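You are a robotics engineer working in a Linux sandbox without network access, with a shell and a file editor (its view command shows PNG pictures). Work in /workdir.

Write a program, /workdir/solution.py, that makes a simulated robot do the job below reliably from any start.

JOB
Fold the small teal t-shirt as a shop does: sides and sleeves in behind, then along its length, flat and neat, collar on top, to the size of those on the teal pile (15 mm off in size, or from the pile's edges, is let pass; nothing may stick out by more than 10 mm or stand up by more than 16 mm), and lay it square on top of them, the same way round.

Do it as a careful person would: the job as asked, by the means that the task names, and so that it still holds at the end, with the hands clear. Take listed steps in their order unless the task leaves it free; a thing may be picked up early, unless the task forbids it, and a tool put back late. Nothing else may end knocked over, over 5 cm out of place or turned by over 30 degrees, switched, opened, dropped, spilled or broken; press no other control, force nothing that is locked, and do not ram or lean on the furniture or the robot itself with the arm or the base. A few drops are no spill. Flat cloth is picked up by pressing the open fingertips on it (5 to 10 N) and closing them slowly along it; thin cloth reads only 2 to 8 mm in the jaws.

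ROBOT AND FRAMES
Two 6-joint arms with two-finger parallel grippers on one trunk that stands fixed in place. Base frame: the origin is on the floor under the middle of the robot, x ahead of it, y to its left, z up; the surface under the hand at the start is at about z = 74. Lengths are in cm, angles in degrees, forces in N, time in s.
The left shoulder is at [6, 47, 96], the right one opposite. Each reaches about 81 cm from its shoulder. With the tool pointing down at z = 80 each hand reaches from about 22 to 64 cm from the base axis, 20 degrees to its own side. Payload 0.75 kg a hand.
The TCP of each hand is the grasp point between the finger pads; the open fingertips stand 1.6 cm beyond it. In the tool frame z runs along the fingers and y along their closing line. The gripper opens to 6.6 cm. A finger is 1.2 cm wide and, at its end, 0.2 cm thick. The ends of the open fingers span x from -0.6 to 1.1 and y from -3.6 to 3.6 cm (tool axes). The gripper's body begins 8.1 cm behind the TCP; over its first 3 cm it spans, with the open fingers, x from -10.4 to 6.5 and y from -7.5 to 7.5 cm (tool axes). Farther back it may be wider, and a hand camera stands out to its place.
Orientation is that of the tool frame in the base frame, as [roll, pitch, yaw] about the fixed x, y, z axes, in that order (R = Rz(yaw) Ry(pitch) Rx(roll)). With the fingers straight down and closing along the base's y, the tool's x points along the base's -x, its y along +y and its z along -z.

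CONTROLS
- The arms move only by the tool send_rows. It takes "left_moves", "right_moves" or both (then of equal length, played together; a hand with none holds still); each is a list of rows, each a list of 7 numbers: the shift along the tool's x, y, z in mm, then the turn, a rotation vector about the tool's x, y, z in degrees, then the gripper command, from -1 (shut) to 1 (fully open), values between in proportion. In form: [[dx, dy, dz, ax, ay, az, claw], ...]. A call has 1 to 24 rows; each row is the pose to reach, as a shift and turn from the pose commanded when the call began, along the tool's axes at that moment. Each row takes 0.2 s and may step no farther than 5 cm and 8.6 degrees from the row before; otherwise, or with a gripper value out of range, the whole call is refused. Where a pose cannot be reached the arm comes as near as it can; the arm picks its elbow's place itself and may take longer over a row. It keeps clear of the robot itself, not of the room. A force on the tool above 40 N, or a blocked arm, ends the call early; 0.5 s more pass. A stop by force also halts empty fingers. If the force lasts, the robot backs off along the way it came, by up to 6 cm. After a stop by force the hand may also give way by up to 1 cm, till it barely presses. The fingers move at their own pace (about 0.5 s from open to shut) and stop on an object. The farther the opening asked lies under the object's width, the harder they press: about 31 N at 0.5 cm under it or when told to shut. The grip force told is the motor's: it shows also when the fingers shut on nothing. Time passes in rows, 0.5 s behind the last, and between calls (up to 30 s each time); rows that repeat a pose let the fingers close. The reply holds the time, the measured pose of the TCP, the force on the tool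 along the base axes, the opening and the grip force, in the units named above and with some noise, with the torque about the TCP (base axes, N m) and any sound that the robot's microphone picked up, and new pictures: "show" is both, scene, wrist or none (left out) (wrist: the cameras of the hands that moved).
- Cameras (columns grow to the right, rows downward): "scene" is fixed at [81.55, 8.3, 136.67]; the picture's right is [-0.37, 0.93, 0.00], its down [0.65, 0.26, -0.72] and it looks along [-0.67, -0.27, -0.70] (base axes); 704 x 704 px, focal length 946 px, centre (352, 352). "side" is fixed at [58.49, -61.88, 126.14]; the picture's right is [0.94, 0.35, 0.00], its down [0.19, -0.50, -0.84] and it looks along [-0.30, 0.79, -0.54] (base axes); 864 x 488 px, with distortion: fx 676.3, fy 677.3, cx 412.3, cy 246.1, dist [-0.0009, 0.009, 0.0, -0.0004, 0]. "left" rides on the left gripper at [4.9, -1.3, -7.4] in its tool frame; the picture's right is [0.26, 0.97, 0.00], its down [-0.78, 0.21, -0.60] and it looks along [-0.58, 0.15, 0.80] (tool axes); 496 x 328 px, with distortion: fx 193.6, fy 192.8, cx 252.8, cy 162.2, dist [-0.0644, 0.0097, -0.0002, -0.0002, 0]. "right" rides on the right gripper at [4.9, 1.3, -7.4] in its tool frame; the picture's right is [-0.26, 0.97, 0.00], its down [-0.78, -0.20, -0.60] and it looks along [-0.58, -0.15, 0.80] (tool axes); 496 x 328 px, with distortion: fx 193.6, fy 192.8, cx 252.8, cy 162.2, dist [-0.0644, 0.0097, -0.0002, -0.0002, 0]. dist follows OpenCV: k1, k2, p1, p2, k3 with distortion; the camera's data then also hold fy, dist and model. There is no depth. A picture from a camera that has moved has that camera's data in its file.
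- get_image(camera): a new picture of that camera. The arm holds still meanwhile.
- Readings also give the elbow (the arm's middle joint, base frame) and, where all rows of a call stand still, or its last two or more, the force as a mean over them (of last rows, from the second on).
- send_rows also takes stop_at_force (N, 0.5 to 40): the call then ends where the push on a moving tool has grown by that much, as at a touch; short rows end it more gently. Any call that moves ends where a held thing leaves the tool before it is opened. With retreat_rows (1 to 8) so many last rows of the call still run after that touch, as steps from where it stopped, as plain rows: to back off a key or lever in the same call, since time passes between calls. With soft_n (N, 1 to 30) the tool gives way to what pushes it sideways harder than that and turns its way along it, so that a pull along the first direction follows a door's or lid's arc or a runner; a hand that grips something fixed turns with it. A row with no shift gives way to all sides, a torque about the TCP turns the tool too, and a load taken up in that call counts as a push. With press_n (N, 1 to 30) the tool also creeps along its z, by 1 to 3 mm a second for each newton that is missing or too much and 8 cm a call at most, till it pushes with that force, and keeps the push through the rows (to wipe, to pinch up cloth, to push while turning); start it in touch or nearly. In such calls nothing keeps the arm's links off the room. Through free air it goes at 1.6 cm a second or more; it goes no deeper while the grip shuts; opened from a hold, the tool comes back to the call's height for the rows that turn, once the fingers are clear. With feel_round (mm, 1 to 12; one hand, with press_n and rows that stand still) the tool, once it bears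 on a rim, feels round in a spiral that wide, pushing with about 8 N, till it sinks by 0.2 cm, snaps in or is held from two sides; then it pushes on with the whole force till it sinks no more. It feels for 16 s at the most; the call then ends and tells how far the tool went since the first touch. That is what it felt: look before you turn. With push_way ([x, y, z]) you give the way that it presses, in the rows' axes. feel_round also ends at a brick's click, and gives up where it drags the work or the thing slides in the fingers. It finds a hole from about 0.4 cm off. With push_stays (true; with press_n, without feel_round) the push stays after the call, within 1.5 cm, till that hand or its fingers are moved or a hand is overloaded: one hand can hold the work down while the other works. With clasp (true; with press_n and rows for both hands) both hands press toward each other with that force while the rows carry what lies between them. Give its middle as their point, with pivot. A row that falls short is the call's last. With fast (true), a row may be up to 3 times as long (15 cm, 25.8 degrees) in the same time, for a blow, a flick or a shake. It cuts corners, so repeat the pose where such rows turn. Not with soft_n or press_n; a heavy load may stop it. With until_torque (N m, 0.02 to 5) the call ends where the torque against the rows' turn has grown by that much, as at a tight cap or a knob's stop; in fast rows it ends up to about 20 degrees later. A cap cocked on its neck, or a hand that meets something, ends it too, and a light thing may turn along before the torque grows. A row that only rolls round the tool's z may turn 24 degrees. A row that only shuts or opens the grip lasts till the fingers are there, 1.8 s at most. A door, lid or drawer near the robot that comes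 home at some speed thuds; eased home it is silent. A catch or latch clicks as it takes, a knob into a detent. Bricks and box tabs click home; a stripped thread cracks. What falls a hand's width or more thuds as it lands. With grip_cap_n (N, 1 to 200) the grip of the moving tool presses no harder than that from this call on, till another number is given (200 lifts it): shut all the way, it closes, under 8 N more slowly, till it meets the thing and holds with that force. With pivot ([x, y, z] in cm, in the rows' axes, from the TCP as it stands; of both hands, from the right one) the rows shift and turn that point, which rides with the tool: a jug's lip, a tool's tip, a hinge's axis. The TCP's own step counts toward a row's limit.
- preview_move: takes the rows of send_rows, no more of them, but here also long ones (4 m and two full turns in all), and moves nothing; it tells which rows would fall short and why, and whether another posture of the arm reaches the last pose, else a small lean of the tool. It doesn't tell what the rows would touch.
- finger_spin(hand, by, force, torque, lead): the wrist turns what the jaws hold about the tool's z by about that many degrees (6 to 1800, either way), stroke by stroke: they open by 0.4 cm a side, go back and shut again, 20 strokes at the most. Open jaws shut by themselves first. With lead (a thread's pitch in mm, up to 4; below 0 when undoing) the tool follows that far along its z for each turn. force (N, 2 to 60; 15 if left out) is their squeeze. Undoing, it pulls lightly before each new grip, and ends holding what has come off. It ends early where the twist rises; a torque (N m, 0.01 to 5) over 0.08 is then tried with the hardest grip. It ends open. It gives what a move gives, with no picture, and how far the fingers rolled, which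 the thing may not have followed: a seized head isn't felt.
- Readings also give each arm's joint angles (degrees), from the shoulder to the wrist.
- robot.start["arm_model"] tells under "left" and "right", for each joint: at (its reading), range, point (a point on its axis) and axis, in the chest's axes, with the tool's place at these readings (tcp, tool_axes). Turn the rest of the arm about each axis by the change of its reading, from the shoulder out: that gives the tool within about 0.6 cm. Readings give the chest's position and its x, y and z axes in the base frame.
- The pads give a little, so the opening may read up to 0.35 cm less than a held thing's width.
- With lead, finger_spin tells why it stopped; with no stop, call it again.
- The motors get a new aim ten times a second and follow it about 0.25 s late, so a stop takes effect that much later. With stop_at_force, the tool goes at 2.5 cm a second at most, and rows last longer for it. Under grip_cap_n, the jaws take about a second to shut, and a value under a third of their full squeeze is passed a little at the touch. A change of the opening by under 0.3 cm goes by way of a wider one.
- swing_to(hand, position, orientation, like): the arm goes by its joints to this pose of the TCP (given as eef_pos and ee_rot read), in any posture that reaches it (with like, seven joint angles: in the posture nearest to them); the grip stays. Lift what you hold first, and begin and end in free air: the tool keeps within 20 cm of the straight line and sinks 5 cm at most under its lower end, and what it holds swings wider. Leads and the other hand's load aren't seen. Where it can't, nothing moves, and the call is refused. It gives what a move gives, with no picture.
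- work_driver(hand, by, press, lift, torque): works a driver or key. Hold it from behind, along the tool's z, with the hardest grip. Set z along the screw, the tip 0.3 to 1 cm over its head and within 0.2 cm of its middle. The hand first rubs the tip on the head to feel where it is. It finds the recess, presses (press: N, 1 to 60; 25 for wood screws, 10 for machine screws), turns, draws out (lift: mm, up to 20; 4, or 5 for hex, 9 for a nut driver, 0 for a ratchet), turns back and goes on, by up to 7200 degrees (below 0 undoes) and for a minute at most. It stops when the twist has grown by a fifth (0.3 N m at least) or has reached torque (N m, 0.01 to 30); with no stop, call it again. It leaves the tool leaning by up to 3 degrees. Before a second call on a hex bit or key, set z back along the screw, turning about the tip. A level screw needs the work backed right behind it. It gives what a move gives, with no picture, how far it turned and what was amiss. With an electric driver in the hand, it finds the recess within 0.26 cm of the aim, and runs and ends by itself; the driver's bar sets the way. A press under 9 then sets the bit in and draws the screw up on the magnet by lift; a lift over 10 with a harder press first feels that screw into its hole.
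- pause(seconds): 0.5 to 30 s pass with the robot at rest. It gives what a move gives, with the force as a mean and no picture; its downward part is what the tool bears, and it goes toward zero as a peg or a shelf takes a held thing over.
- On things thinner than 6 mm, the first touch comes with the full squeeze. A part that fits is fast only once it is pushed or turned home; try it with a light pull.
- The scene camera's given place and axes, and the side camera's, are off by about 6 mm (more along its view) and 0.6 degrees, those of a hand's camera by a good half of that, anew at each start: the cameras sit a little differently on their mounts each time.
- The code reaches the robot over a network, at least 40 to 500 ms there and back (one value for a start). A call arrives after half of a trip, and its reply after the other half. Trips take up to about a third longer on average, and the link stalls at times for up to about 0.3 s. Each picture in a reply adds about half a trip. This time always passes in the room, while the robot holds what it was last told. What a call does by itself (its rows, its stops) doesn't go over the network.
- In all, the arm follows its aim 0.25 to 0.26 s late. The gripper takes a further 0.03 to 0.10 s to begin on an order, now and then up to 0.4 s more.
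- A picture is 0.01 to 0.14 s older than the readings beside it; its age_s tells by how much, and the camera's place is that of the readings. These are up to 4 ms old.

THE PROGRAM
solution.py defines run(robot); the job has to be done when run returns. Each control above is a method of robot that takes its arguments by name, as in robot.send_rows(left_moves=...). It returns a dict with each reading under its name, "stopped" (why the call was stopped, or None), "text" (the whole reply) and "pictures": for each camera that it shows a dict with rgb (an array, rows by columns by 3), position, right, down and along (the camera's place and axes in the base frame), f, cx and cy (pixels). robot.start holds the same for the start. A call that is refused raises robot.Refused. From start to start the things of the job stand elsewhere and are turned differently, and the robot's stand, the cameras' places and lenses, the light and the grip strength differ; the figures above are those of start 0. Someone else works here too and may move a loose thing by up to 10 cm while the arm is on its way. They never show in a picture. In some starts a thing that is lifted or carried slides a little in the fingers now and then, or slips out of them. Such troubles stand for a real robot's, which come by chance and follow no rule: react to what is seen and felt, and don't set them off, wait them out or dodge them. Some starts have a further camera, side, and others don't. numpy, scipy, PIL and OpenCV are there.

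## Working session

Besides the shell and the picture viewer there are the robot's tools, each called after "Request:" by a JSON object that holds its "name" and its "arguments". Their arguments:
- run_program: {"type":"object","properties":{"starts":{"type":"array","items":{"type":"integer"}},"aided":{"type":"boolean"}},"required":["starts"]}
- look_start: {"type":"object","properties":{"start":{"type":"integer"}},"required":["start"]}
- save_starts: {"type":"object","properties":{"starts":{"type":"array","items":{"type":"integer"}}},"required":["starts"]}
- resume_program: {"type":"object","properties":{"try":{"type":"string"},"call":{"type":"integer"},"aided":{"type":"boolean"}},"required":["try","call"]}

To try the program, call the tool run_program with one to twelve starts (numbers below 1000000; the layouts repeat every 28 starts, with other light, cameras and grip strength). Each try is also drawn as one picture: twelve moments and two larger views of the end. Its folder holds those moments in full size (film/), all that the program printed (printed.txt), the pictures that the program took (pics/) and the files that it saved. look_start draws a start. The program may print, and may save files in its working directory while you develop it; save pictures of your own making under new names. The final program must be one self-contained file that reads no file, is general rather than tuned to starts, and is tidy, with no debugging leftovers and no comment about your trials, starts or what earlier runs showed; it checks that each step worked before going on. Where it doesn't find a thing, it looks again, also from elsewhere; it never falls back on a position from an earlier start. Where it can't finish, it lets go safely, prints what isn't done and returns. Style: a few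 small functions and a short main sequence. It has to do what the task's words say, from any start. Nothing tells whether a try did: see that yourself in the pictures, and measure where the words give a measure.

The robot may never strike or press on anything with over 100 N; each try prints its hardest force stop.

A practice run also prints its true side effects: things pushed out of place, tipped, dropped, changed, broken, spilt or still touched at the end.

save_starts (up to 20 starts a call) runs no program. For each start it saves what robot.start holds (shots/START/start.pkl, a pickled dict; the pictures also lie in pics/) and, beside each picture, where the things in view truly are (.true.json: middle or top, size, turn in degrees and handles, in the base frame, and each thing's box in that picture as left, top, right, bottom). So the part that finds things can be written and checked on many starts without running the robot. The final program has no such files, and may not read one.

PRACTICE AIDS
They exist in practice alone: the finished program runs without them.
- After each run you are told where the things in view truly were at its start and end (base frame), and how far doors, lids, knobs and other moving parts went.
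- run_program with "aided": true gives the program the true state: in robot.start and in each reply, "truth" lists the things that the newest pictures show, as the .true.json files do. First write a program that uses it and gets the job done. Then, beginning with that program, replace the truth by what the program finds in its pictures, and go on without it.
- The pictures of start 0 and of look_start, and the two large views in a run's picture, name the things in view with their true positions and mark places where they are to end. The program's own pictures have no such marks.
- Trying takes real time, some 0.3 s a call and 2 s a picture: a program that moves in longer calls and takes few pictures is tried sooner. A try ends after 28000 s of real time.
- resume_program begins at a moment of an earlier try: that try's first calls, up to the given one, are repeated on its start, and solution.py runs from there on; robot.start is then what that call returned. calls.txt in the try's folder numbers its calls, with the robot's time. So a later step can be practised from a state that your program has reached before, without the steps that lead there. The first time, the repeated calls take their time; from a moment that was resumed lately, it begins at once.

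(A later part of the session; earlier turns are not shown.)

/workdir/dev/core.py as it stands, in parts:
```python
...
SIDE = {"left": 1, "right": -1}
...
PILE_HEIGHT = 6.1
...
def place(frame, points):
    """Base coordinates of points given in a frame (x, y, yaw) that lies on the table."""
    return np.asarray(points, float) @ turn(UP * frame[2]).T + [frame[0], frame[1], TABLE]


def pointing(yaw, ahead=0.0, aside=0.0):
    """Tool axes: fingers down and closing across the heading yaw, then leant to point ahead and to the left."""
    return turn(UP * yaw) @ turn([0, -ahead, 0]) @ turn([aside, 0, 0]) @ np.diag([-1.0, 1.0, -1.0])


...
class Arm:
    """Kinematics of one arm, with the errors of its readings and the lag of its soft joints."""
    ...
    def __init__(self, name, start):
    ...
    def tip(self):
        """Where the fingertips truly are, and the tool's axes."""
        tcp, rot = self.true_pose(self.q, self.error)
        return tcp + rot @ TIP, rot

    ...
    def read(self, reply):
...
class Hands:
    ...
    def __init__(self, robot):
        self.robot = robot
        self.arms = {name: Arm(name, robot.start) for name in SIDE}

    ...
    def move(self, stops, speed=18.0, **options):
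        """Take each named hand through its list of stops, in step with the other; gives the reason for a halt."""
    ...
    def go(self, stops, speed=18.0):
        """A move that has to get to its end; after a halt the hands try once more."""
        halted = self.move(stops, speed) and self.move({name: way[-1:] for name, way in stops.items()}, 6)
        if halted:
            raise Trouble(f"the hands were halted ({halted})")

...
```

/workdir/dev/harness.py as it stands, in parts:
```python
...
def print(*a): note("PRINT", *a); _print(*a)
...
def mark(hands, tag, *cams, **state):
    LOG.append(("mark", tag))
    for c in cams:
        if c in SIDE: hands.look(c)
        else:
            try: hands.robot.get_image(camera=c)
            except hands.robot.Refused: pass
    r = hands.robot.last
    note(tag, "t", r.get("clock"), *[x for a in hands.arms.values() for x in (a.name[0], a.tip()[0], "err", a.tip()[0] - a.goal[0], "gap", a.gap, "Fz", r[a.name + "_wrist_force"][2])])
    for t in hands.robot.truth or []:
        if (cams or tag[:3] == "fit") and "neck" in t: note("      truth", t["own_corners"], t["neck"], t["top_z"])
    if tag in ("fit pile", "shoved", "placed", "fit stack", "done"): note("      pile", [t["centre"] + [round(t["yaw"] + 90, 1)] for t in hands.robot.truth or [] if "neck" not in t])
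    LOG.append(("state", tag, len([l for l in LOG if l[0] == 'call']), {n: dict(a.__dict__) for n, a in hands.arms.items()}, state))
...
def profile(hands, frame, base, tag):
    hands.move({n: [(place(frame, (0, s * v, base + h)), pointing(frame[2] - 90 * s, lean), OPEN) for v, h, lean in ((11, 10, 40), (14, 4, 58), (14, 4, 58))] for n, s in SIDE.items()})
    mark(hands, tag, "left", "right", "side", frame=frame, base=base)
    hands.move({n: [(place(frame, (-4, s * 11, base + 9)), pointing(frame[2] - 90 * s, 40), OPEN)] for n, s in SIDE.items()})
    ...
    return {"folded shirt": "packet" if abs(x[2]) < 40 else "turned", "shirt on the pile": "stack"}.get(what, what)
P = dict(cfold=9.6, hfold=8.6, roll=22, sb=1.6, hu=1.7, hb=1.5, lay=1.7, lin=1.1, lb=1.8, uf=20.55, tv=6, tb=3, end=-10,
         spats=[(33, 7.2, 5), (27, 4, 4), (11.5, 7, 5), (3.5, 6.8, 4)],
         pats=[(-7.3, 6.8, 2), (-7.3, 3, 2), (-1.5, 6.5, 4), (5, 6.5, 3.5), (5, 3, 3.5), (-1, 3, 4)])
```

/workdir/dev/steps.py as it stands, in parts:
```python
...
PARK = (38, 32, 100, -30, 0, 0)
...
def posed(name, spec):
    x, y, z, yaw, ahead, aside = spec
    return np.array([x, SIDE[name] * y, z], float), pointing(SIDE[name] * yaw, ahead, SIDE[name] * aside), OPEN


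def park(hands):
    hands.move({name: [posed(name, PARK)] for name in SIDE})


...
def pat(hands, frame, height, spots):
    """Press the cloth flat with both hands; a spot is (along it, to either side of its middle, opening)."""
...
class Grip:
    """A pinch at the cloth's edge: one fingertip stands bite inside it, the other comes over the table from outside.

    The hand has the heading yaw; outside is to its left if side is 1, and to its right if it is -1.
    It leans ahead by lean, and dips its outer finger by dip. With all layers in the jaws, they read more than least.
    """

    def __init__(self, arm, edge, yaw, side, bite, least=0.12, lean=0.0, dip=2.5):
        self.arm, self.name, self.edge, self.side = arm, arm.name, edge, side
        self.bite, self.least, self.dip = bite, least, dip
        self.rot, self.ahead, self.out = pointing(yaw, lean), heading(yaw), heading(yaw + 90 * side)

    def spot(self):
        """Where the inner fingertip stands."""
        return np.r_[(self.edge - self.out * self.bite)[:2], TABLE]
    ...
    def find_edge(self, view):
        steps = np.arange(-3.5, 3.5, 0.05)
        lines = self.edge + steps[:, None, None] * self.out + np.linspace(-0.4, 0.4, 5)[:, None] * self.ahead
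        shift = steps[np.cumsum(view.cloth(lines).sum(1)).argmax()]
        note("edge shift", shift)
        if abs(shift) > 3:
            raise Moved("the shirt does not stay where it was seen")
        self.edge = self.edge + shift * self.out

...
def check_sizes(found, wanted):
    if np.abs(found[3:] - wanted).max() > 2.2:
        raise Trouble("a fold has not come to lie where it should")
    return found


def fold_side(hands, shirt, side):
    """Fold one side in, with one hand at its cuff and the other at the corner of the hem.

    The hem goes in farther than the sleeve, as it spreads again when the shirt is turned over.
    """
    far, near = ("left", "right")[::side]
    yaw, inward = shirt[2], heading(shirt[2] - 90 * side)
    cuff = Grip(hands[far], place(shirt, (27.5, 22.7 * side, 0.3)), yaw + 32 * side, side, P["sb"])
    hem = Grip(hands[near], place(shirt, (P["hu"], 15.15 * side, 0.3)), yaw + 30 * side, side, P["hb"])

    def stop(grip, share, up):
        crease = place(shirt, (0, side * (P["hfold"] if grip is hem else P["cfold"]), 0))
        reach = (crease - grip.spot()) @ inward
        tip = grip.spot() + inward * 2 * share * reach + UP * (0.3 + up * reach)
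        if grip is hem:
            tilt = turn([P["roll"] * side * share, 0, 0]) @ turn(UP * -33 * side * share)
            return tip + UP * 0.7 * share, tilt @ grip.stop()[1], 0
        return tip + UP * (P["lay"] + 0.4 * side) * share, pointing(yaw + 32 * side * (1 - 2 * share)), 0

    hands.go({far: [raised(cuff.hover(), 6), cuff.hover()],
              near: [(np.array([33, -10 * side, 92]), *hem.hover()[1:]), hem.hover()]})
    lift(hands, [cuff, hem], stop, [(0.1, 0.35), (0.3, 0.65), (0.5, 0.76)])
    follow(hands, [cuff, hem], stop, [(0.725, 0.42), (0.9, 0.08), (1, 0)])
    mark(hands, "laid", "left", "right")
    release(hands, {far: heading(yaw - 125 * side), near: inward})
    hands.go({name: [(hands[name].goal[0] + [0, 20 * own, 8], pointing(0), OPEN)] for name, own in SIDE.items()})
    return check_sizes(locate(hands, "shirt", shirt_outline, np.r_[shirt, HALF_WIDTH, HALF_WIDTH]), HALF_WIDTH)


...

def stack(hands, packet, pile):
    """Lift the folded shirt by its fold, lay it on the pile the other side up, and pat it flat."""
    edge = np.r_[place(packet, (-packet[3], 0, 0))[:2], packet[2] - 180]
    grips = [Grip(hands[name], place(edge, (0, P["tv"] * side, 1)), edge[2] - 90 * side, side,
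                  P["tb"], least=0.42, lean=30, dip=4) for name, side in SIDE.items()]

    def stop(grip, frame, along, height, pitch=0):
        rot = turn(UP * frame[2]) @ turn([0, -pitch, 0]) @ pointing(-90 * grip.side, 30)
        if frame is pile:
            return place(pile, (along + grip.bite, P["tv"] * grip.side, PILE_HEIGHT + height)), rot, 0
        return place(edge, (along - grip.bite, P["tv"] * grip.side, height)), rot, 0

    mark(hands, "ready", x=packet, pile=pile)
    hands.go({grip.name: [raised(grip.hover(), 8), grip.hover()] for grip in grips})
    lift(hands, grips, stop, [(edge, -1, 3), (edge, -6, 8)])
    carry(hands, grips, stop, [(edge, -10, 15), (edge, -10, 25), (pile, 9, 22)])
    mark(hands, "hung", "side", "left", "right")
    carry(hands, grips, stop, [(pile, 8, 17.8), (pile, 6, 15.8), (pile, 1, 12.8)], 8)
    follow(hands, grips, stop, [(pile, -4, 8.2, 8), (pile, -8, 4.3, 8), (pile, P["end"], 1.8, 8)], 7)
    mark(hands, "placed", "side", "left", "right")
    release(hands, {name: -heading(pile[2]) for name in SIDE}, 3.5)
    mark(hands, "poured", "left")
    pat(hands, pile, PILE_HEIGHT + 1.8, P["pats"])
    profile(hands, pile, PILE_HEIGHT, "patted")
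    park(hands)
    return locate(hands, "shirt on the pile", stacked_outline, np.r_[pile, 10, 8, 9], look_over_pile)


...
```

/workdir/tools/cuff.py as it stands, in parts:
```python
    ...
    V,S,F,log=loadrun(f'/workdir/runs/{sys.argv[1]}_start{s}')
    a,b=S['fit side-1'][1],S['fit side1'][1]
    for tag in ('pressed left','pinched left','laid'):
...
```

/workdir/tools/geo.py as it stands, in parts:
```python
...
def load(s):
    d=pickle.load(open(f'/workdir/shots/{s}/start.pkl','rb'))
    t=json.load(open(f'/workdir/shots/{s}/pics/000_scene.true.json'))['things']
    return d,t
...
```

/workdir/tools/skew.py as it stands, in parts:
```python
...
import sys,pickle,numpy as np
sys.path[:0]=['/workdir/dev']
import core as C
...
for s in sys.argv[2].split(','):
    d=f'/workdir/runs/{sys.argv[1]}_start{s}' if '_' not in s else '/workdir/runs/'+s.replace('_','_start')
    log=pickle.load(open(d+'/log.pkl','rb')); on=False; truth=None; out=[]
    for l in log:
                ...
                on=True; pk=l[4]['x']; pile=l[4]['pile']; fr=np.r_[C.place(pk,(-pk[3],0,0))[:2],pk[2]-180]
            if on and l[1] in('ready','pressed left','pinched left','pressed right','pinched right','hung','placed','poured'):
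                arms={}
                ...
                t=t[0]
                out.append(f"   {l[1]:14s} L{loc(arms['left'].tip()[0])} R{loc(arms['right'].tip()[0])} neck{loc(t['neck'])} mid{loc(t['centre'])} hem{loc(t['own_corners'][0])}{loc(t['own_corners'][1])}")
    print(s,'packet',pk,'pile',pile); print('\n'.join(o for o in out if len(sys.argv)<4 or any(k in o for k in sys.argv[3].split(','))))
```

View /tmp/a.png

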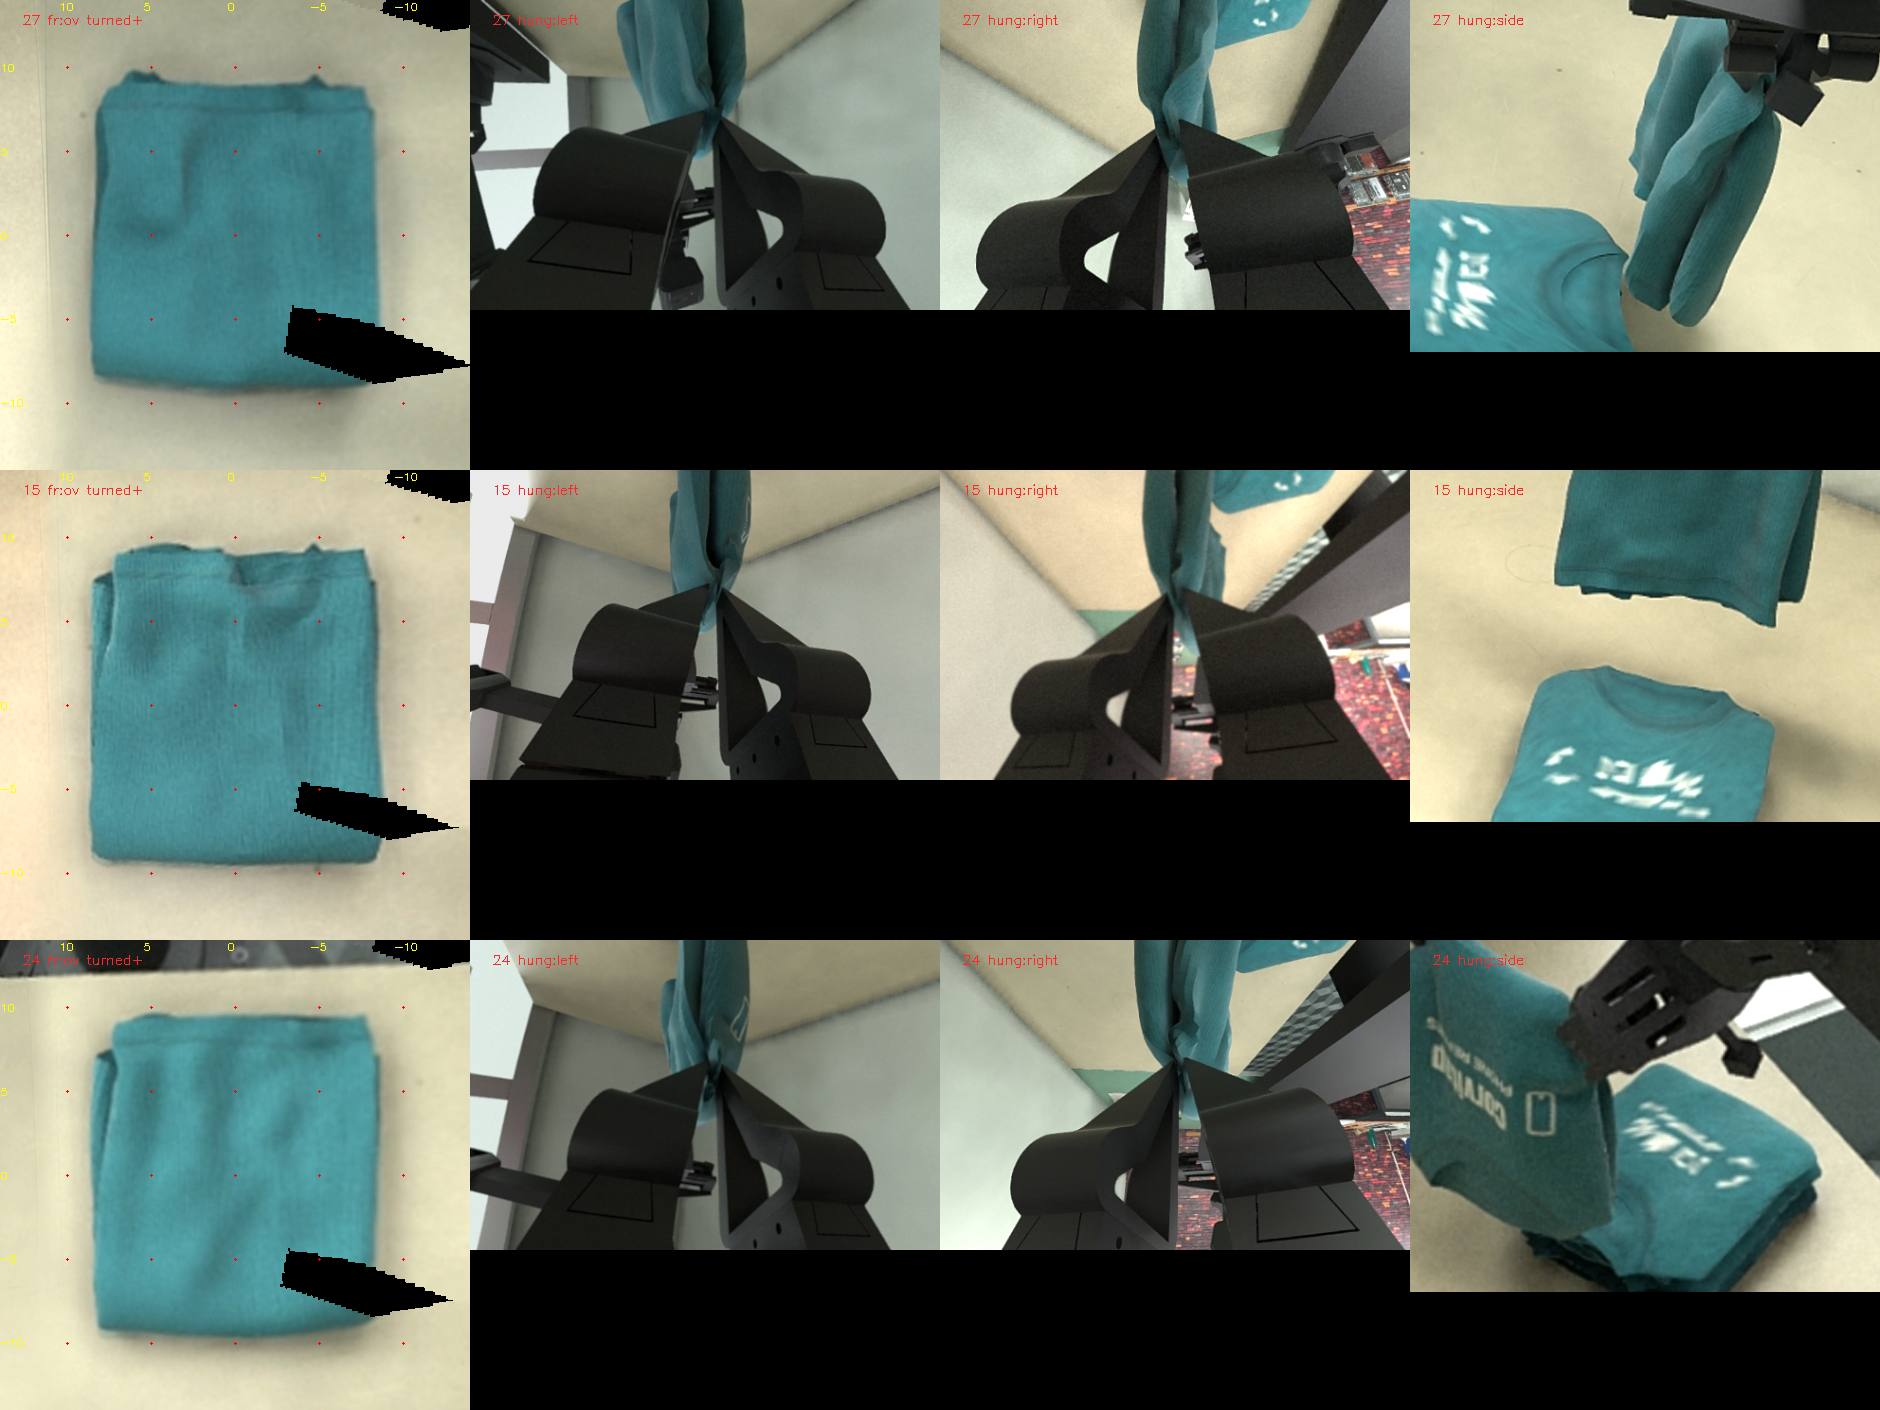

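```bash
cd /workdir && NOFIT=1 python tools/show.py /tmp/a.png 4 470 021 27,15,25,20 'placed:left' 'placed:right' 'poured:left' 'placed:side@39,-17,82,16' 2>&1 | tail -3; python tools/skew.py 021 0,9,13,3,12,4 'pinched right,hung,poured'; python tools/skew.py 020 19,6,23,8,25,22,15,12 'pinched right,hung,poured'
```

```text
0 packet [ 37.6  11.2 177.9   9.4   8.6   9.4] pile [ 41.2 -17.8  19.7]
   pinched right  L[-3.1  5.9  1. ] R[-2.  -5.9  0.9] neck[-18.   -0.2   0.2] mid[-9.1  0.1  1. ] hem[-18.6   3.2   0.5][-18.2  -3.3   0.5]
   hung           L[12.   5.9 27.7] R[12.3 -6.1 28.5] neck[13.   0.1 10.9] mid[11.5  0.  21.1] hem[ 9.7  3.7 11.9][11.1 -6.  11.9]
   poured         L[-10.5   6.   12.3] R[-10.1  -6.   13.7] neck[8.7 1.5 6.3] mid[-1.4  0.4  7.4] hem[6.7 5.1 6.7][ 7.1 -6.8  6.7]
9 packet [ 37.5  11.3 175.8   9.5   8.5   9.2] pile [ 37.6 -17.3  13.5]
   pinched right  L[-3.   5.4  1.1] R[-2.  -5.7  0.8] neck[-18.1  -0.9   0.2] mid[-9.  -0.4  1. ] hem[-18.8   4.1   0.6][-18.5  -3.2   0.5]
   hung           L[11.9  5.6 27.9] R[12.  -5.7 28.4] neck[11.8 -0.2 10.6] mid[10.8 -0.3 21. ] hem[ 9.4  4.8 11.4][ 9.6 -5.1 12.1]
   poured         L[-10.1   5.7  12.8] R[-10.4  -5.3  13.7] neck[8.4 0.8 6.3] mid[-1.6  0.2  7.6] hem[6.5 5.7 6.8][ 6.1 -5.   6.4]
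13 packet [ 37.9  10.7 176.7   9.4   9.4   9.3] pile [ 40.1 -17.5  18.6]
   pinched right  L[-2.3  5.2  1. ] R[-2.4 -5.2  0.9] neck[-17.4   0.    0.2] mid[-8.3 -0.1  1. ] hem[-16.9   3.5   0.6][-17.2  -5.6   0.6]
   hung           L[11.9  5.6 27.3] R[11.9 -5.6 28.8] neck[14.7 -2.3 10.5] mid[11.8 -0.9 20.5] hem[10.3  4.5 10.3][10.9 -8.  12.9]
   poured         L[-10.5   5.9  12.4] R[-10.3  -5.5  13.6] neck[9.5 0.6 6.3] mid[-0.6  0.2  7.4] hem[8.7 7.7 6.7][ 5.4 -7.3  7.1]
3 packet [ 37.6  11.2 177.8   9.6   9.    8.6] pile [ 35.9 -17.   -5.8]
   pinched right  L[-3.4  6.2  1.1] R[-2.7 -6.   1.2] neck[-17.3   0.2   0.2] mid[-8.6  0.2  1. ] hem[-18.5   3.1   0.2][-17.8  -3.7   0.6]
   hung           L[12.3  5.8 28.1] R[12.6 -6.3 28.7] neck[13.4 -1.  11.3] mid[11.8 -0.6 21.5] hem[10.9  4.  11.4][10.4 -6.5 12.4]
   poured         L[-10.2   5.9  13.5] R[-9.9 -6.  13.7] neck[ 9.3 -0.2  6.2] mid[-0.8  0.2  7.4] hem[7.6 7.2 6.4][ 6.2 -6.3  6.5]
12 packet [ 37.8  11.3 178.5   9.4   8.9   8.8] pile [ 37.9 -17.3  20.8]
   pinched right  L[-2.5  6.4  1.1] R[-2.3 -6.2  0.9] neck[-17.8   0.2   0.2] mid[-8.6  0.2  1. ] hem[-18.    3.3   0.5][-17.9  -4.4   0.6]
   hung           L[11.8  6.1 27.6] R[11.7 -6.2 28.5] neck[12.7 -2.1 10.3] mid[11.6 -0.6 20.6] hem[10.5  4.6 10.6][ 9.5 -7.1 12.2]
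   poured         L[-10.2   6.1  13.2] R[-10.3  -5.9  13.8] neck[9.5 0.7 6.3] mid[-0.6  0.3  7.3] hem[8.  6.5 6.7][ 6.9 -5.6  6.6]
4 packet [ 37.8  10.8 179.1   9.4   8.6   8.4] pile [ 38.1 -17.5  -3. ]
   pinched right  L[-2.9  5.9  1.1] R[-2.9 -6.   1. ] neck[-18.9  -0.1   0.2] mid[-9.5 -0.4  1. ] hem[-18.3   2.    0.4][-17.   -3.1   0.5]
   hung           L[11.7  5.9 27.7] R[11.7 -6.2 28.7] neck[13.2 -2.  10.4] mid[11.1 -1.  21. ] hem[10.5  3.5 11.4][10.1 -5.7 13.2]
   poured         L[-10.4   6.   13.5] R[-10.2  -6.1  13.7] neck[ 9.4 -0.9  5.9] mid[-1.  -0.2  7.5] hem[7.4 5.5 6.4][ 5.6 -5.1  6.7]
19 packet [ 37.5  10.9 176.4   9.7   9.    8.5] pile [ 35.3 -17.1  -5. ]
   pinched right  L[-3.2  6.7  1.1] R[-2.7 -6.5  0.5] neck[-17.7  -1.    0.2] mid[-9.2 -0.6  1.1] hem[-19.3   2.9   0.2][-19.2  -5.1   0.2]
   hung           L[12.   6.4 27.8] R[11.9 -6.6 28.6] neck[12.4 -2.4 12. ] mid[11.  -0.9 21.8] hem[11.3  2.8 11.1][ 9.5 -5.5 12.1]
   poured         L[-10.    6.5  13.3] R[-9.6 -6.5 13.9] neck[ 7.8 -1.7  6.4] mid[-1.7 -0.4  7.7] hem[7.5 4.7 6.7][ 6.1 -4.8  7.9]
6 packet [ 37.7  11.2 177.5   9.7   8.5   8.7] pile [ 34.8 -16.9  -5.8]
   pinched right  L[-3.2  6.9  0.9] R[-2.6 -6.5  0.9] neck[-17.3   0.    0.2] mid[-8.6  0.   1. ] hem[-18.3   3.    0.3][-18.4  -2.7   0.2]
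   hung           L[12.1  6.3 27.9] R[12.  -6.9 28.2] neck[14.1 -0.1 11.4] mid[12.1 -0.4 21.3] hem[11.1  2.2 12.1][11.1 -5.5 11.3]
   poured         L[-10.5   6.6  12.3] R[-9.7 -6.5 13.7] neck[8.8 0.7 6.4] mid[-0.6  0.   7.4] hem[7.8 3.3 6.6][ 8.5 -5.4  6.6]
23 packet [ 38.1  10.9 175.2   9.6   8.4   9.2] pile [ 35.5 -17.1  -4.4]
   pinched right  L[-3.4  6.3  1. ] R[-2.  -6.5  0.8] neck[-18.1  -0.1   0.2] mid[-8.9 -0.4  1. ] hem[-18.4   2.2   0.5][-16.7  -6.4   0.7]
   hung           L[12.   6.5 27.8] R[11.9 -6.7 28.4] neck[13.3 -1.  10.1] mid[11.8 -0.4 20.5] hem[10.5  4.5 10.8][10.4 -6.5 12.2]
   poured         L[-9.9  6.5 13.3] R[-9.9 -6.4 13.8] neck[10.3 -0.4  5.4] mid[ 0.2 -0.   7.5] hem[7.  5.9 7.1][ 6.2 -5.7  6.6]
8 packet [ 37.6  11.4 180.2   9.8   9.3   8.5] pile [ 36.6 -16.9  -4.6]
   pinched right  L[-2.9  6.5  1.1] R[-2.2 -6.5  1. ] neck[-16.9  -0.2   0.2] mid[-8.6  0.2  1. ] hem[-19.2   3.4   0.2][-18.2  -3.7   0.2]
   hung           L[12.2  6.3 27.7] R[12.  -6.8 28. ] neck[14.1 -0.5 10.9] mid[12.2  0.1 20.5] hem[11.7  5.7 10.1][10.9 -5.8 10.5]
   poured         L[-11.    6.6  11.8] R[-9.9 -6.5 13.8] neck[9.1 0.5 6.4] mid[0.  0.6 7.4] hem[9.  9.  6.4][ 8.4 -6.3  6.9]
25 packet [ 37.6  11.1 177.2  10.    8.8   9.4] pile [ 41.6 -17.5  17.2]
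   pinched right  L[-2.9  6.5  1.1] R[-2.3 -6.8  0.6] neck[-16.3   0.4   0.2] mid[-8.1  0.2  1. ] hem[-18.2   3.9   0.2][-17.9  -2.8   0.4]
   hung           L[12.3  6.4 28.4] R[12.1 -6.6 28.4] neck[14.3  0.5 11.8] mid[12.3  0.  21.6] hem[10.5  3.9 11.7][11.2 -5.4 11.7]
   poured         L[-10.2   6.7  12.3] R[-9.7 -6.5 13.8] neck[9.2 0.9 7. ] mid[-0.2  0.2  7.6] hem[8.9 4.7 6.7][ 7.7 -5.1  7.2]
22 packet [ 37.9  10.9 176.3   9.7   9.4   9.2] pile [ 37.  -17.2  -8. ]
   pinched right  L[-2.8  6.8  0.8] R[-2.1 -6.4  0.7] neck[-17.3  -1.1   0.2] mid[-8.2 -0.3  1. ] hem[-16.8   3.2   0.6][-17.9  -4.5   0.6]
   hung           L[11.8  6.3 28. ] R[12.  -6.8 28.4] neck[14.2 -0.6 10.8] mid[12.4 -0.5 21. ] hem[11.7  4.5 11.5][10.7 -7.  12. ]
   poured         L[-10.    6.5  13.4] R[-9.6 -6.4 13.7] neck[10.5 -1.5  5.6] mid[ 0.7 -0.3  7.4] hem[9.2 5.5 6.8][ 7.2 -7.5  6.4]
15 packet [ 37.3  10.7 177.1   9.7   9.1   9. ] pile [ 42.4 -17.9  18.6]
   pinched right  L[-3.1  6.7  1.2] R[-2.1 -6.3  1. ] neck[-16.9  -0.3   0.2] mid[-8.1  0.   1. ] hem[-17.1   3.8   0.6][-18.4  -4.3   0.3]
   hung           L[11.8  6.6 27.8] R[12.1 -6.6 29.3] neck[14.9 -1.1 12. ] mid[12.1 -0.6 21.8] hem[10.3  4.1 12. ][12.4 -5.8 12.3]
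   poured         L[-9.9  6.7 12.9] R[-9.8 -6.5 13.6] neck[8.6 1.1 6.3] mid[-0.7  0.2  7.5] hem[6.4 7.8 6.8][ 8.7 -6.2  6.6]
12 packet [ 37.7  10.8 175.4   9.5   8.8   9. ] pile [ 38.4 -17.4  20.5]
   pinched right  L[-3.2  6.7  1.1] R[-2.7 -6.3  0.7] neck[-17.9   0.4   0.2] mid[-8.7  0.4  1.1] hem[-18.8   3.5   0.5][-13.7  -7.4   1.5]
   hung           L[12.3  6.5 28.2] R[12.2 -6.8 28.5] neck[13.3 -0.4 11.3] mid[11.9  0.1 21.7] hem[10.5  4.8 11.6][10.8 -7.9 15.9]
   poured         L[-9.9  6.6 13.4] R[-9.7 -6.5 13.8] neck[9.1 1.2 6.3] mid[-0.7  0.8  7.6] hem[8.4 7.7 6.3][ 4.4 -6.4  6.8]
```

View /tmp/a.png

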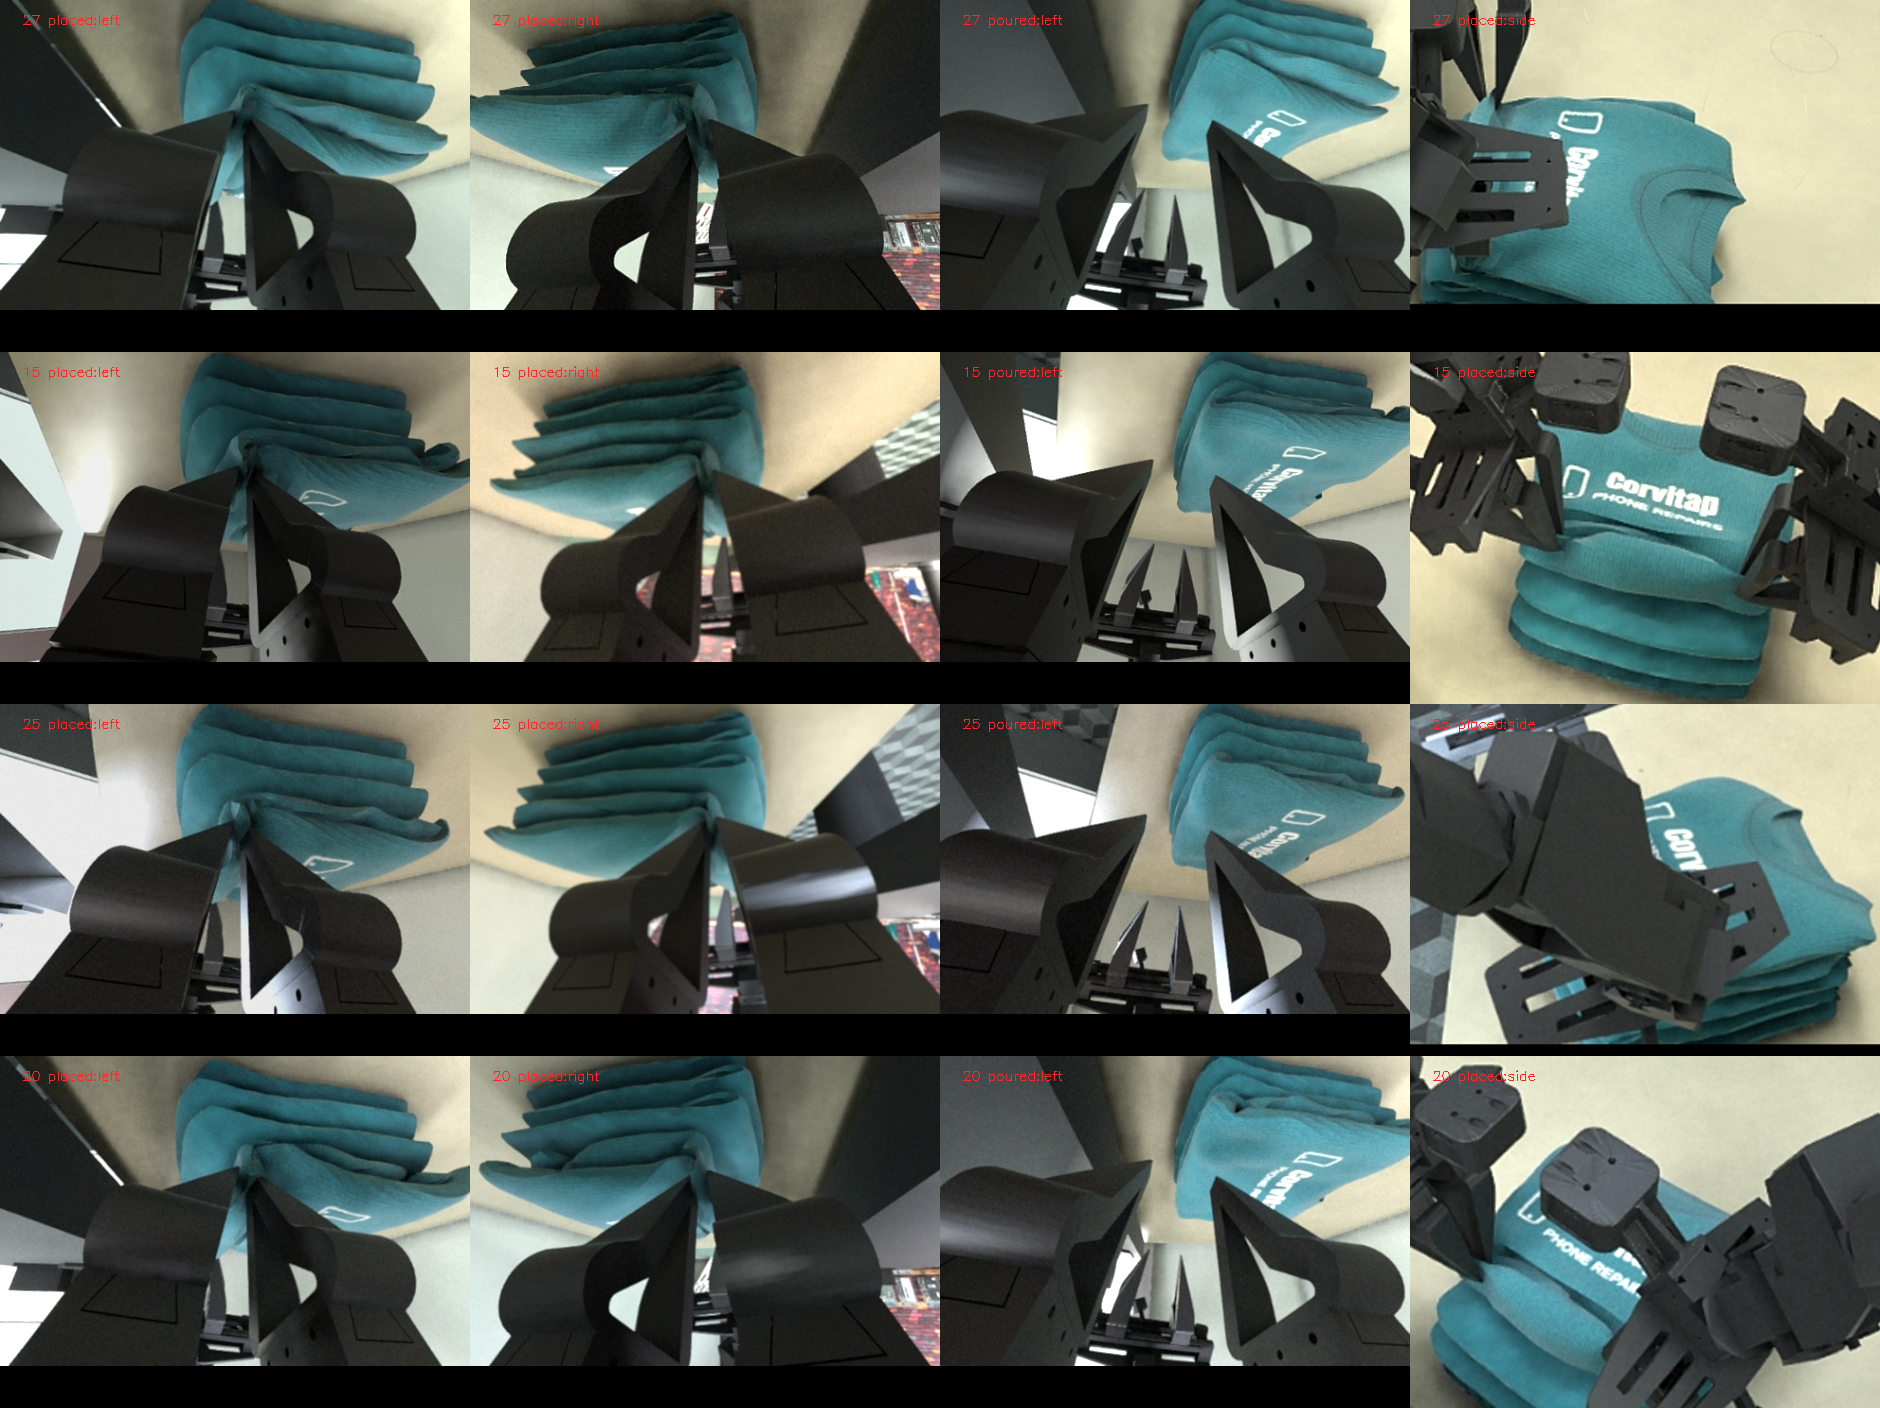

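```bash
cd /workdir && cat > tools/hem.py <<'E'
"""hem.py RUN starts: inner fingertip relative to the true hem corner at each hem pinch of the side folds"""
import sys,pickle,numpy as np
sys.path[:0]=['/workdir/dev']
import core as C
np.set_printoptions(precision=2,suppress=True,linewidth=200)
rows={'left':[],'right':[]}
for s in sys.argv[2].split(','):
    d=f'/workdir/runs/{sys.argv[1]}_start{s}' if '_' not in s else '/workdir/runs/'+s.replace('_','_start')
    log=pickle.load(open(d+'/log.pkl','rb')); truth=None
    for l in log:
        if l[0]=='call' and l[3].get('truth'): truth=l[3]['truth']
        if l[0]=='state':
            if l[1]=='fit side1': break
            if l[1].startswith(('pressed','pinched')):
                n=l[1].split()[1]; a=C.Arm.__new__(C.Arm); a.__dict__.update(l[3][n]); tip,rot=a.tip()
                if tip[0]>40: continue
                t=[x for x in truth if 'neck' in x][0]; side=-C.SIDE[n]; c=np.array(t['own_corners'][(side+1)//2]); o=np.array(t['own_corners'][(1-side)//2])
                if l[1].startswith('pressed'):
                    y=rot[:,1]*np.sign(rot[1,1])*side; inner=tip-y*a.gap/2; pre=((inner-c)*[1,-side,1],np.degrees(np.arcsin(-y[2])),np.degrees(np.arccos(-rot[2,2])),o,inner)
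                else: rows[n].append(f'{s:>6s} {n} inner(u,in,z) {pre[0]} dip {pre[1]:.1f} lean {pre[2]:.0f} gap {a.gap:.2f} tip moved {((tip-pre[4])*[1,-side,1])[:2]} far corner moved {((o-pre[3])*[1,-side,1])[:2]}')
for n in rows: print('\n'.join(rows[n]))
E
python tools/hem.py 021 27,0,9,13,3,24,15,22,25,12,20,4
```

```text
    27 left inner(u,in,z) [3.61 1.12 0.39] dip 1.1 lean 25 gap 0.00 tip moved [-0.18 -0.43] far corner moved [-0.9 -1. ]
    27 left inner(u,in,z) [2.84 2.06 0.41] dip 0.8 lean 25 gap 0.21 tip moved [-0.36 -0.72] far corner moved [-1.1 -2. ]
     0 left inner(u,in,z) [3.43 1.34 0.13] dip 1.5 lean 27 gap 0.17 tip moved [-0.3  -0.47] far corner moved [-1.2 -1.3]
     9 left inner(u,in,z) [3.36 1.71 0.29] dip 1.2 lean 21 gap 0.16 tip moved [-0.3  -0.53] far corner moved [-0.8 -0.8]
    13 left inner(u,in,z) [2.44 1.49 0.25] dip 1.1 lean 24 gap 0.12 tip moved [-0.19 -0.58] far corner moved [-0.8 -0.8]
     3 left inner(u,in,z) [1.98 1.74 0.51] dip 1.7 lean 29 gap 0.17 tip moved [-0.17 -0.5 ] far corner moved [-0.5 -0.9]
    24 left inner(u,in,z) [2.86 1.64 0.44] dip 2.0 lean 29 gap 0.00 tip moved [-0.15 -0.7 ] far corner moved [-0.8 -1.3]
    24 left inner(u,in,z) [2.33 1.65 0.63] dip 0.8 lean 30 gap 0.20 tip moved [-0.06 -0.9 ] far corner moved [-0.5 -0.9]
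    15 left inner(u,in,z) [2.36 1.4  0.45] dip 1.1 lean 26 gap 0.00 tip moved [-0.27 -0.55] far corner moved [-0.8 -1.1]
    15 left inner(u,in,z) [1.67 1.42 0.53] dip 0.7 lean 27 gap 0.19 tip moved [-0.21 -0.89] far corner moved [-0.5 -0.9]
    22 left inner(u,in,z) [2.1  1.37 0.19] dip 1.5 lean 27 gap 0.15 tip moved [-0.31 -0.44] far corner moved [-1.7 -1.7]
    22 left inner(u,in,z) [1.77 1.89 0.27] dip 1.0 lean 28 gap 0.22 tip moved [-0.46 -0.77] far corner moved [-0.5 -0.8]
    25 left inner(u,in,z) [2.44 1.5  0.32] dip 1.3 lean 26 gap 0.10 tip moved [-0.26 -0.44] far corner moved [-0.6 -0.6]
    25 left inner(u,in,z) [ 1.59  0.9  -0.68] dip 0.8 lean 25 gap 0.23 tip moved [-0.21 -0.74] far corner moved [-0.5 -1. ]
    12 left inner(u,in,z) [1.83 1.33 0.33] dip 1.3 lean 26 gap 0.15 tip moved [-0.11 -0.53] far corner moved [-0.8 -1.2]
    20 left inner(u,in,z) [2.42 1.96 0.45] dip 2.0 lean 29 gap 0.18 tip moved [-0.26 -0.36] far corner moved [-0.4 -0.8]
     4 left inner(u,in,z) [3.42 1.98 0.2 ] dip 1.5 lean 20 gap 0.00 tip moved [-0.2  -0.53] far corner moved [-0.7 -1.1]
     4 left inner(u,in,z) [2.67 1.87 0.28] dip 0.7 lean 21 gap 0.34 tip moved [-0.4  -0.71] far corner moved [-0.6 -0.7]
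    27 right inner(u,in,z) [ 2.76  1.26 -0.43] dip 1.3 lean 17 gap 0.21 tip moved [-0.18 -0.32] far corner moved [-0.3 -0.5]
     0 right inner(u,in,z) [ 3.15  1.38 -0.08] dip 1.3 lean 20 gap 0.20 tip moved [-0.27 -0.42] far corner moved [-0.5 -0.6]
     9 right inner(u,in,z) [2.41 1.36 0.24] dip 1.1 lean 28 gap 0.19 tip moved [-0.13 -0.52] far corner moved [-0.4 -0.7]
    13 right inner(u,in,z) [ 2.23  1.89 -0.16] dip 0.6 lean 23 gap 0.22 tip moved [-0.41 -0.48] far corner moved [-0.4 -0.9]
     3 right inner(u,in,z) [2.57 1.67 0.4 ] dip 1.1 lean 22 gap 0.23 tip moved [-0.23 -0.24] far corner moved [-0.3 -0.5]
    24 right inner(u,in,z) [ 2.5   1.05 -0.16] dip 1.5 lean 18 gap 0.20 tip moved [-0.24 -0.49] far corner moved [-0.4 -0.7]
    15 right inner(u,in,z) [2.02 1.18 0.13] dip 0.5 lean 20 gap 0.19 tip moved [-0.2  -0.38] far corner moved [-0.4 -0.8]
    25 right inner(u,in,z) [ 2.15  1.99 -0.24] dip 1.0 lean 18 gap 0.25 tip moved [-0.24 -0.58] far corner moved [-0.4 -0.8]
    12 right inner(u,in,z) [ 2.46  1.28 -0.01] dip 1.1 lean 24 gap 0.15 tip moved [-0.21 -0.51] far corner moved [-0.7 -0.9]
    20 right inner(u,in,z) [2.94 1.12 0.03] dip 1.4 lean 23 gap 0.21 tip moved [-0.08 -0.45] far corner moved [-0.5 -0.8]
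     4 right inner(u,in,z) [3.05 1.43 0.25] dip 1.2 lean 23 gap 0.24 tip moved [-0.32 -0.43] far corner moved [-0.4 -0.8]
```

```bash
cd /workdir && cp dev/steps.py dev/old/steps21.py && cp dev/core.py dev/old/core21.py && python - <<'E'
import re
s=open('dev/steps.py').read()
def rep(a,b):
    global s
    assert s.count(a)==1,(a,s.count(a)); s=s.replace(a,b)
rep('''def park(hands):
    hands.move({name: [posed(name, PARK)] for name in SIDE})
''','''def park(hands):
    hands.go({name: [posed(name, PARK)] for name in SIDE})
''')
rep('''    def __init__(self, arm, edge, yaw, side, bite, least=0.12, lean=0.0, dip=2.5):
        self.arm, self.name, self.edge, self.side = arm, arm.name, edge, side
        self.bite, self.least, self.dip = bite, least, dip
''','''    def __init__(self, arm, edge, yaw, side, bite, least=0.12, lean=0.0, dip=2.5, leeway=0.0):
        self.arm, self.name, self.edge, self.side = arm, arm.name, edge, side
        self.bite, self.least, self.dip, self.leeway = bite, least, dip, leeway
''')
rep('''they read more than least.
''','''they read more than least.
    The hand follows the edge only as far as it lies more than leeway from where it is expected.
''')
rep("self.edge = self.edge + shift * self.out","self.edge = self.edge + (shift - np.clip(shift, -self.leeway, self.leeway)) * self.out")
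rep('''yaw + 30 * side, side, P["hb"])''','''yaw + 30 * side, side, P["hb"], dip=P["hdip"])''')
rep('''least=0.42, lean=30, dip=4)''','''least=0.42, lean=30, dip=4, leeway=1)''')
rep("if np.abs(found[3:] - wanted).max() > 2.2:","if np.abs(found[3:] - wanted).max() > 3:")
rep('''def stack(hands, packet, pile):''','''def square_up(hands, pile):
    """Push both sides of the top shirt in till they are flush with the pile."""
    def stops(along, *points):
        return {name: [(place(pile, (along, across * side, PILE_HEIGHT + height)), pointing(pile[2] - 90 * side, 20), 5)
                       for across, height in points] for name, side in SIDE.items()}

    for along in P["qalong"]:
        hands.go(stops(along, (14, 6), (14, P["qz"])), 12)
        hands.go(stops(along, (12, P["qz"])), 6)
        hands.move(stops(along, (P["qv"], P["qz"])), 3)
        mark(hands, "squeezed", "left", "right", "side")
        hands.go(stops(along, (12, P["qz"] + 0.3), (13, 6)), 10)
    mark(hands, "squared", "left", "right")


def stack(hands, packet, pile):''')
rep('''    pat(hands, pile, PILE_HEIGHT + 1.8, P["pats"])
    profile(hands, pile, PILE_HEIGHT, "patted")
''','''    square_up(hands, pile)
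    pat(hands, pile, PILE_HEIGHT + 1.8, P["pats"])
    mark(hands, "patted", "right")
''')
rep("edge = np.r_[place(packet, (-packet[3], 0, 0))[:2], packet[2] - 180]","edge = np.r_[place(packet, (0.3 - packet[3], 0, 0))[:2], packet[2] - 180]")
open('dev/steps.py','w').write(s)
h=open('dev/harness.py').read()
h=h.replace('tv=6, tb=3, end=-10,','tv=6, tb=3.5, end=-10.2, hdip=2.5, qz=-0.5, qv=9.6, qalong=[4],')
h=h.replace('spats=[(33, 7.2, 5), (27, 4, 4), (11.5, 7, 5), (3.5, 6.8, 4)]','spats=[(11.5, 7, 5), (3.5, 6.8, 4)]')
h=h.replace('if tag in ("fit pile", "shoved", "placed", "fit stack", "done")','if tag in ("fit pile", "shoved", "placed", "squared", "fit stack", "done")')
open('dev/harness.py','w').write(h)
E
sed -i "s/'hung','placed','poured')/'hung','placed','poured','squeezed','squared','patted')/g" tools/skew.py
cat tools/dry.py; python - <<'E'
import pickle,numpy as np,glob
for d in sorted(glob.glob('/workdir/runs/021_start*')):
    log=pickle.load(open(d+'/log.pkl','rb')); tag=''; m={'left':(99,''),'right':(99,'')}; n=0
    for l in log:
        if l[0]=='mark':
            tag=l[1]; n+= tag=='patup'
        if l[0]=='call' and 'clock' in l[3]:
            for h in m:
                q=l[3][h+'_joint angles'][5]
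                if q<m[h][0]: m[h]=(q,tag,n)
    print(d[-8:],m)
E
```

```text
"""Kinematics-only dry run of solution.py: catches refused rows, joint limits and typos before a real try."""
import sys,pickle,json,importlib.util,os,numpy as np,cv2
sys.path[:0]=['/workdir/tools']
from geo import load,Rot
from fit0 import truepose
os.makedirs('/workdir/tmp/dry',exist_ok=True); os.chdir('/workdir/tmp/dry')
for s in map(int,sys.argv[1:]):
    spec=importlib.util.spec_from_file_location('sol','/workdir/solution.py'); S=importlib.util.module_from_spec(spec); spec.loader.exec_module(S)
    class Robot:
        class Refused(Exception): pass
        def __init__(r):
            r.start,t=load(s); r.start['truth']=t; r.A={n:S.Arm(n,r.start) for n in S.SIDE}; r.t=0; r.f=truepose(t[0])*[1,1,180/np.pi]; r.V={n:S.View(r.A[n],r.start['pictures'][n]) for n in S.SIDE}
        def send_rows(r,**kw):
            for n,a in r.A.items():
                rows=kw.get(n+'_moves')
                if not rows: continue
                assert len(rows)<=24; p0,R0,_=a.forward(a.q); prev=np.zeros(7); p0=p0+(0 if 'press_n' in kw else a.sunk); a.sunk=-S.UP*kw.get('press_n',0)*(a.lever(a.q)/100)**2; r.t+=(0.2*len(rows)+.8)/len([k for k in kw if 'moves' in k])
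                for x in np.array(rows):
                    assert np.linalg.norm(x[:3]-prev[:3])<50 and np.linalg.norm(S.turn_vector(S.turn(prev[3:6]).T@S.turn(x[3:6])))<8.6 and abs(x[6])<=1,(x,prev); prev=x
                    a.q=a.inverse(p0+R0@x[:3]/10,R0@S.turn(x[3:6]),a.q)
                a.gap=max(0.3,3.3*(x[6]+1))
            out=dict(stopped=None,text='',clock=r.t,truth=r.start['truth'])
            for n,a in r.A.items():
                p,R,_=a.forward(a.q); out.update({n+'_eef_pos':p,n+'_ee_rot':Rot.from_matrix(R).as_euler('xyz',degrees=True),n+'_joint angles':np.insert(a.q,2,0),n+'_finger_gap':a.gap,n+'_wrist_force':[0,0,0]})
            return out
        def get_image(r,camera):
            if camera not in r.A: return dict(stopped=None,text='',pictures={})
            v=r.V[camera]; v.q=r.A[camera].q; pos,ax=v.camera(); im=np.zeros((328,496,3),np.uint8)+np.uint8([190,180,150])
            sh=S.mirrored(S.HALF_SHIRT); P=S.along_outline(S.place(r.f,sh),S.point_counts(sh)*3)[0]
            cv2.fillPoly(im,[(v.pixels(P).clip(-2000,2000)*16).astype(np.int32)],(50,120,130),cv2.LINE_AA,4)
            return dict(stopped=None,text='',pictures={camera:{**r.start['pictures'][camera],'rgb':im,'position':pos,'right':ax[:,0],'down':ax[:,1],'along':ax[:,2]}})
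    R=Robot()
    if getattr(S,'RESUME',0):
        for n in R.A: R.A[n].q=S.RESUME[1][n]['q']
    S.fit_outline=lambda views,shape,guess,spread,*a,**k:(np.array(guess,float),1.0)
    if hasattr(S,'DRY'): S.DRY(R)
    S.print=lambda *a:None; S.run(R); print(s,'sim time',round(R.t),S.NOTES[-2][:40],' | '.join([l.strip()[:150] for l in S.NOTES[-2].split('\n')[3:] if '^^' not in l and 'File' not in l]))
1_start0 {'left': (9.8, 'poured', 2), 'right': (24.4, 'pinched right', 0)}
_start12 {'left': (4.5, 'poured', 4), 'right': (26.1, 'pinched right', 0)}
_start13 {'left': (4.8, 'poured', 2), 'right': (27.0, 'pinched right', 0)}
_start15 {'left': (6.4, 'poured', 4), 'right': (23.4, 'pinched right', 0)}
_start20 {'left': (28.6, 'poured', 4), 'right': (18.1, 'hung', 4)}
_start22 {'left': (28.6, 'pinched left', 0), 'right': (40.8, '', 0)}
_start24 {'left': (6.6, 'poured', 2), 'right': (23.7, 'pinched right', 0)}
_start25 {'left': (6.9, 'poured', 4), 'right': (24.0, 'pinched right', 0)}
_start27 {'left': (28.2, 'poured', 2), 'right': (20.6, 'hung', 2)}
1_start3 {'left': (27.8, 'patup', 5), 'right': (20.3, 'hung', 4)}
1_start4 {'left': (25.7, 'pinched left', 0), 'right': (25.3, 'hung', 4)}
1_start9 {'left': (8.5, 'poured', 4), 'right': (32.5, 'pat', 3)}
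```

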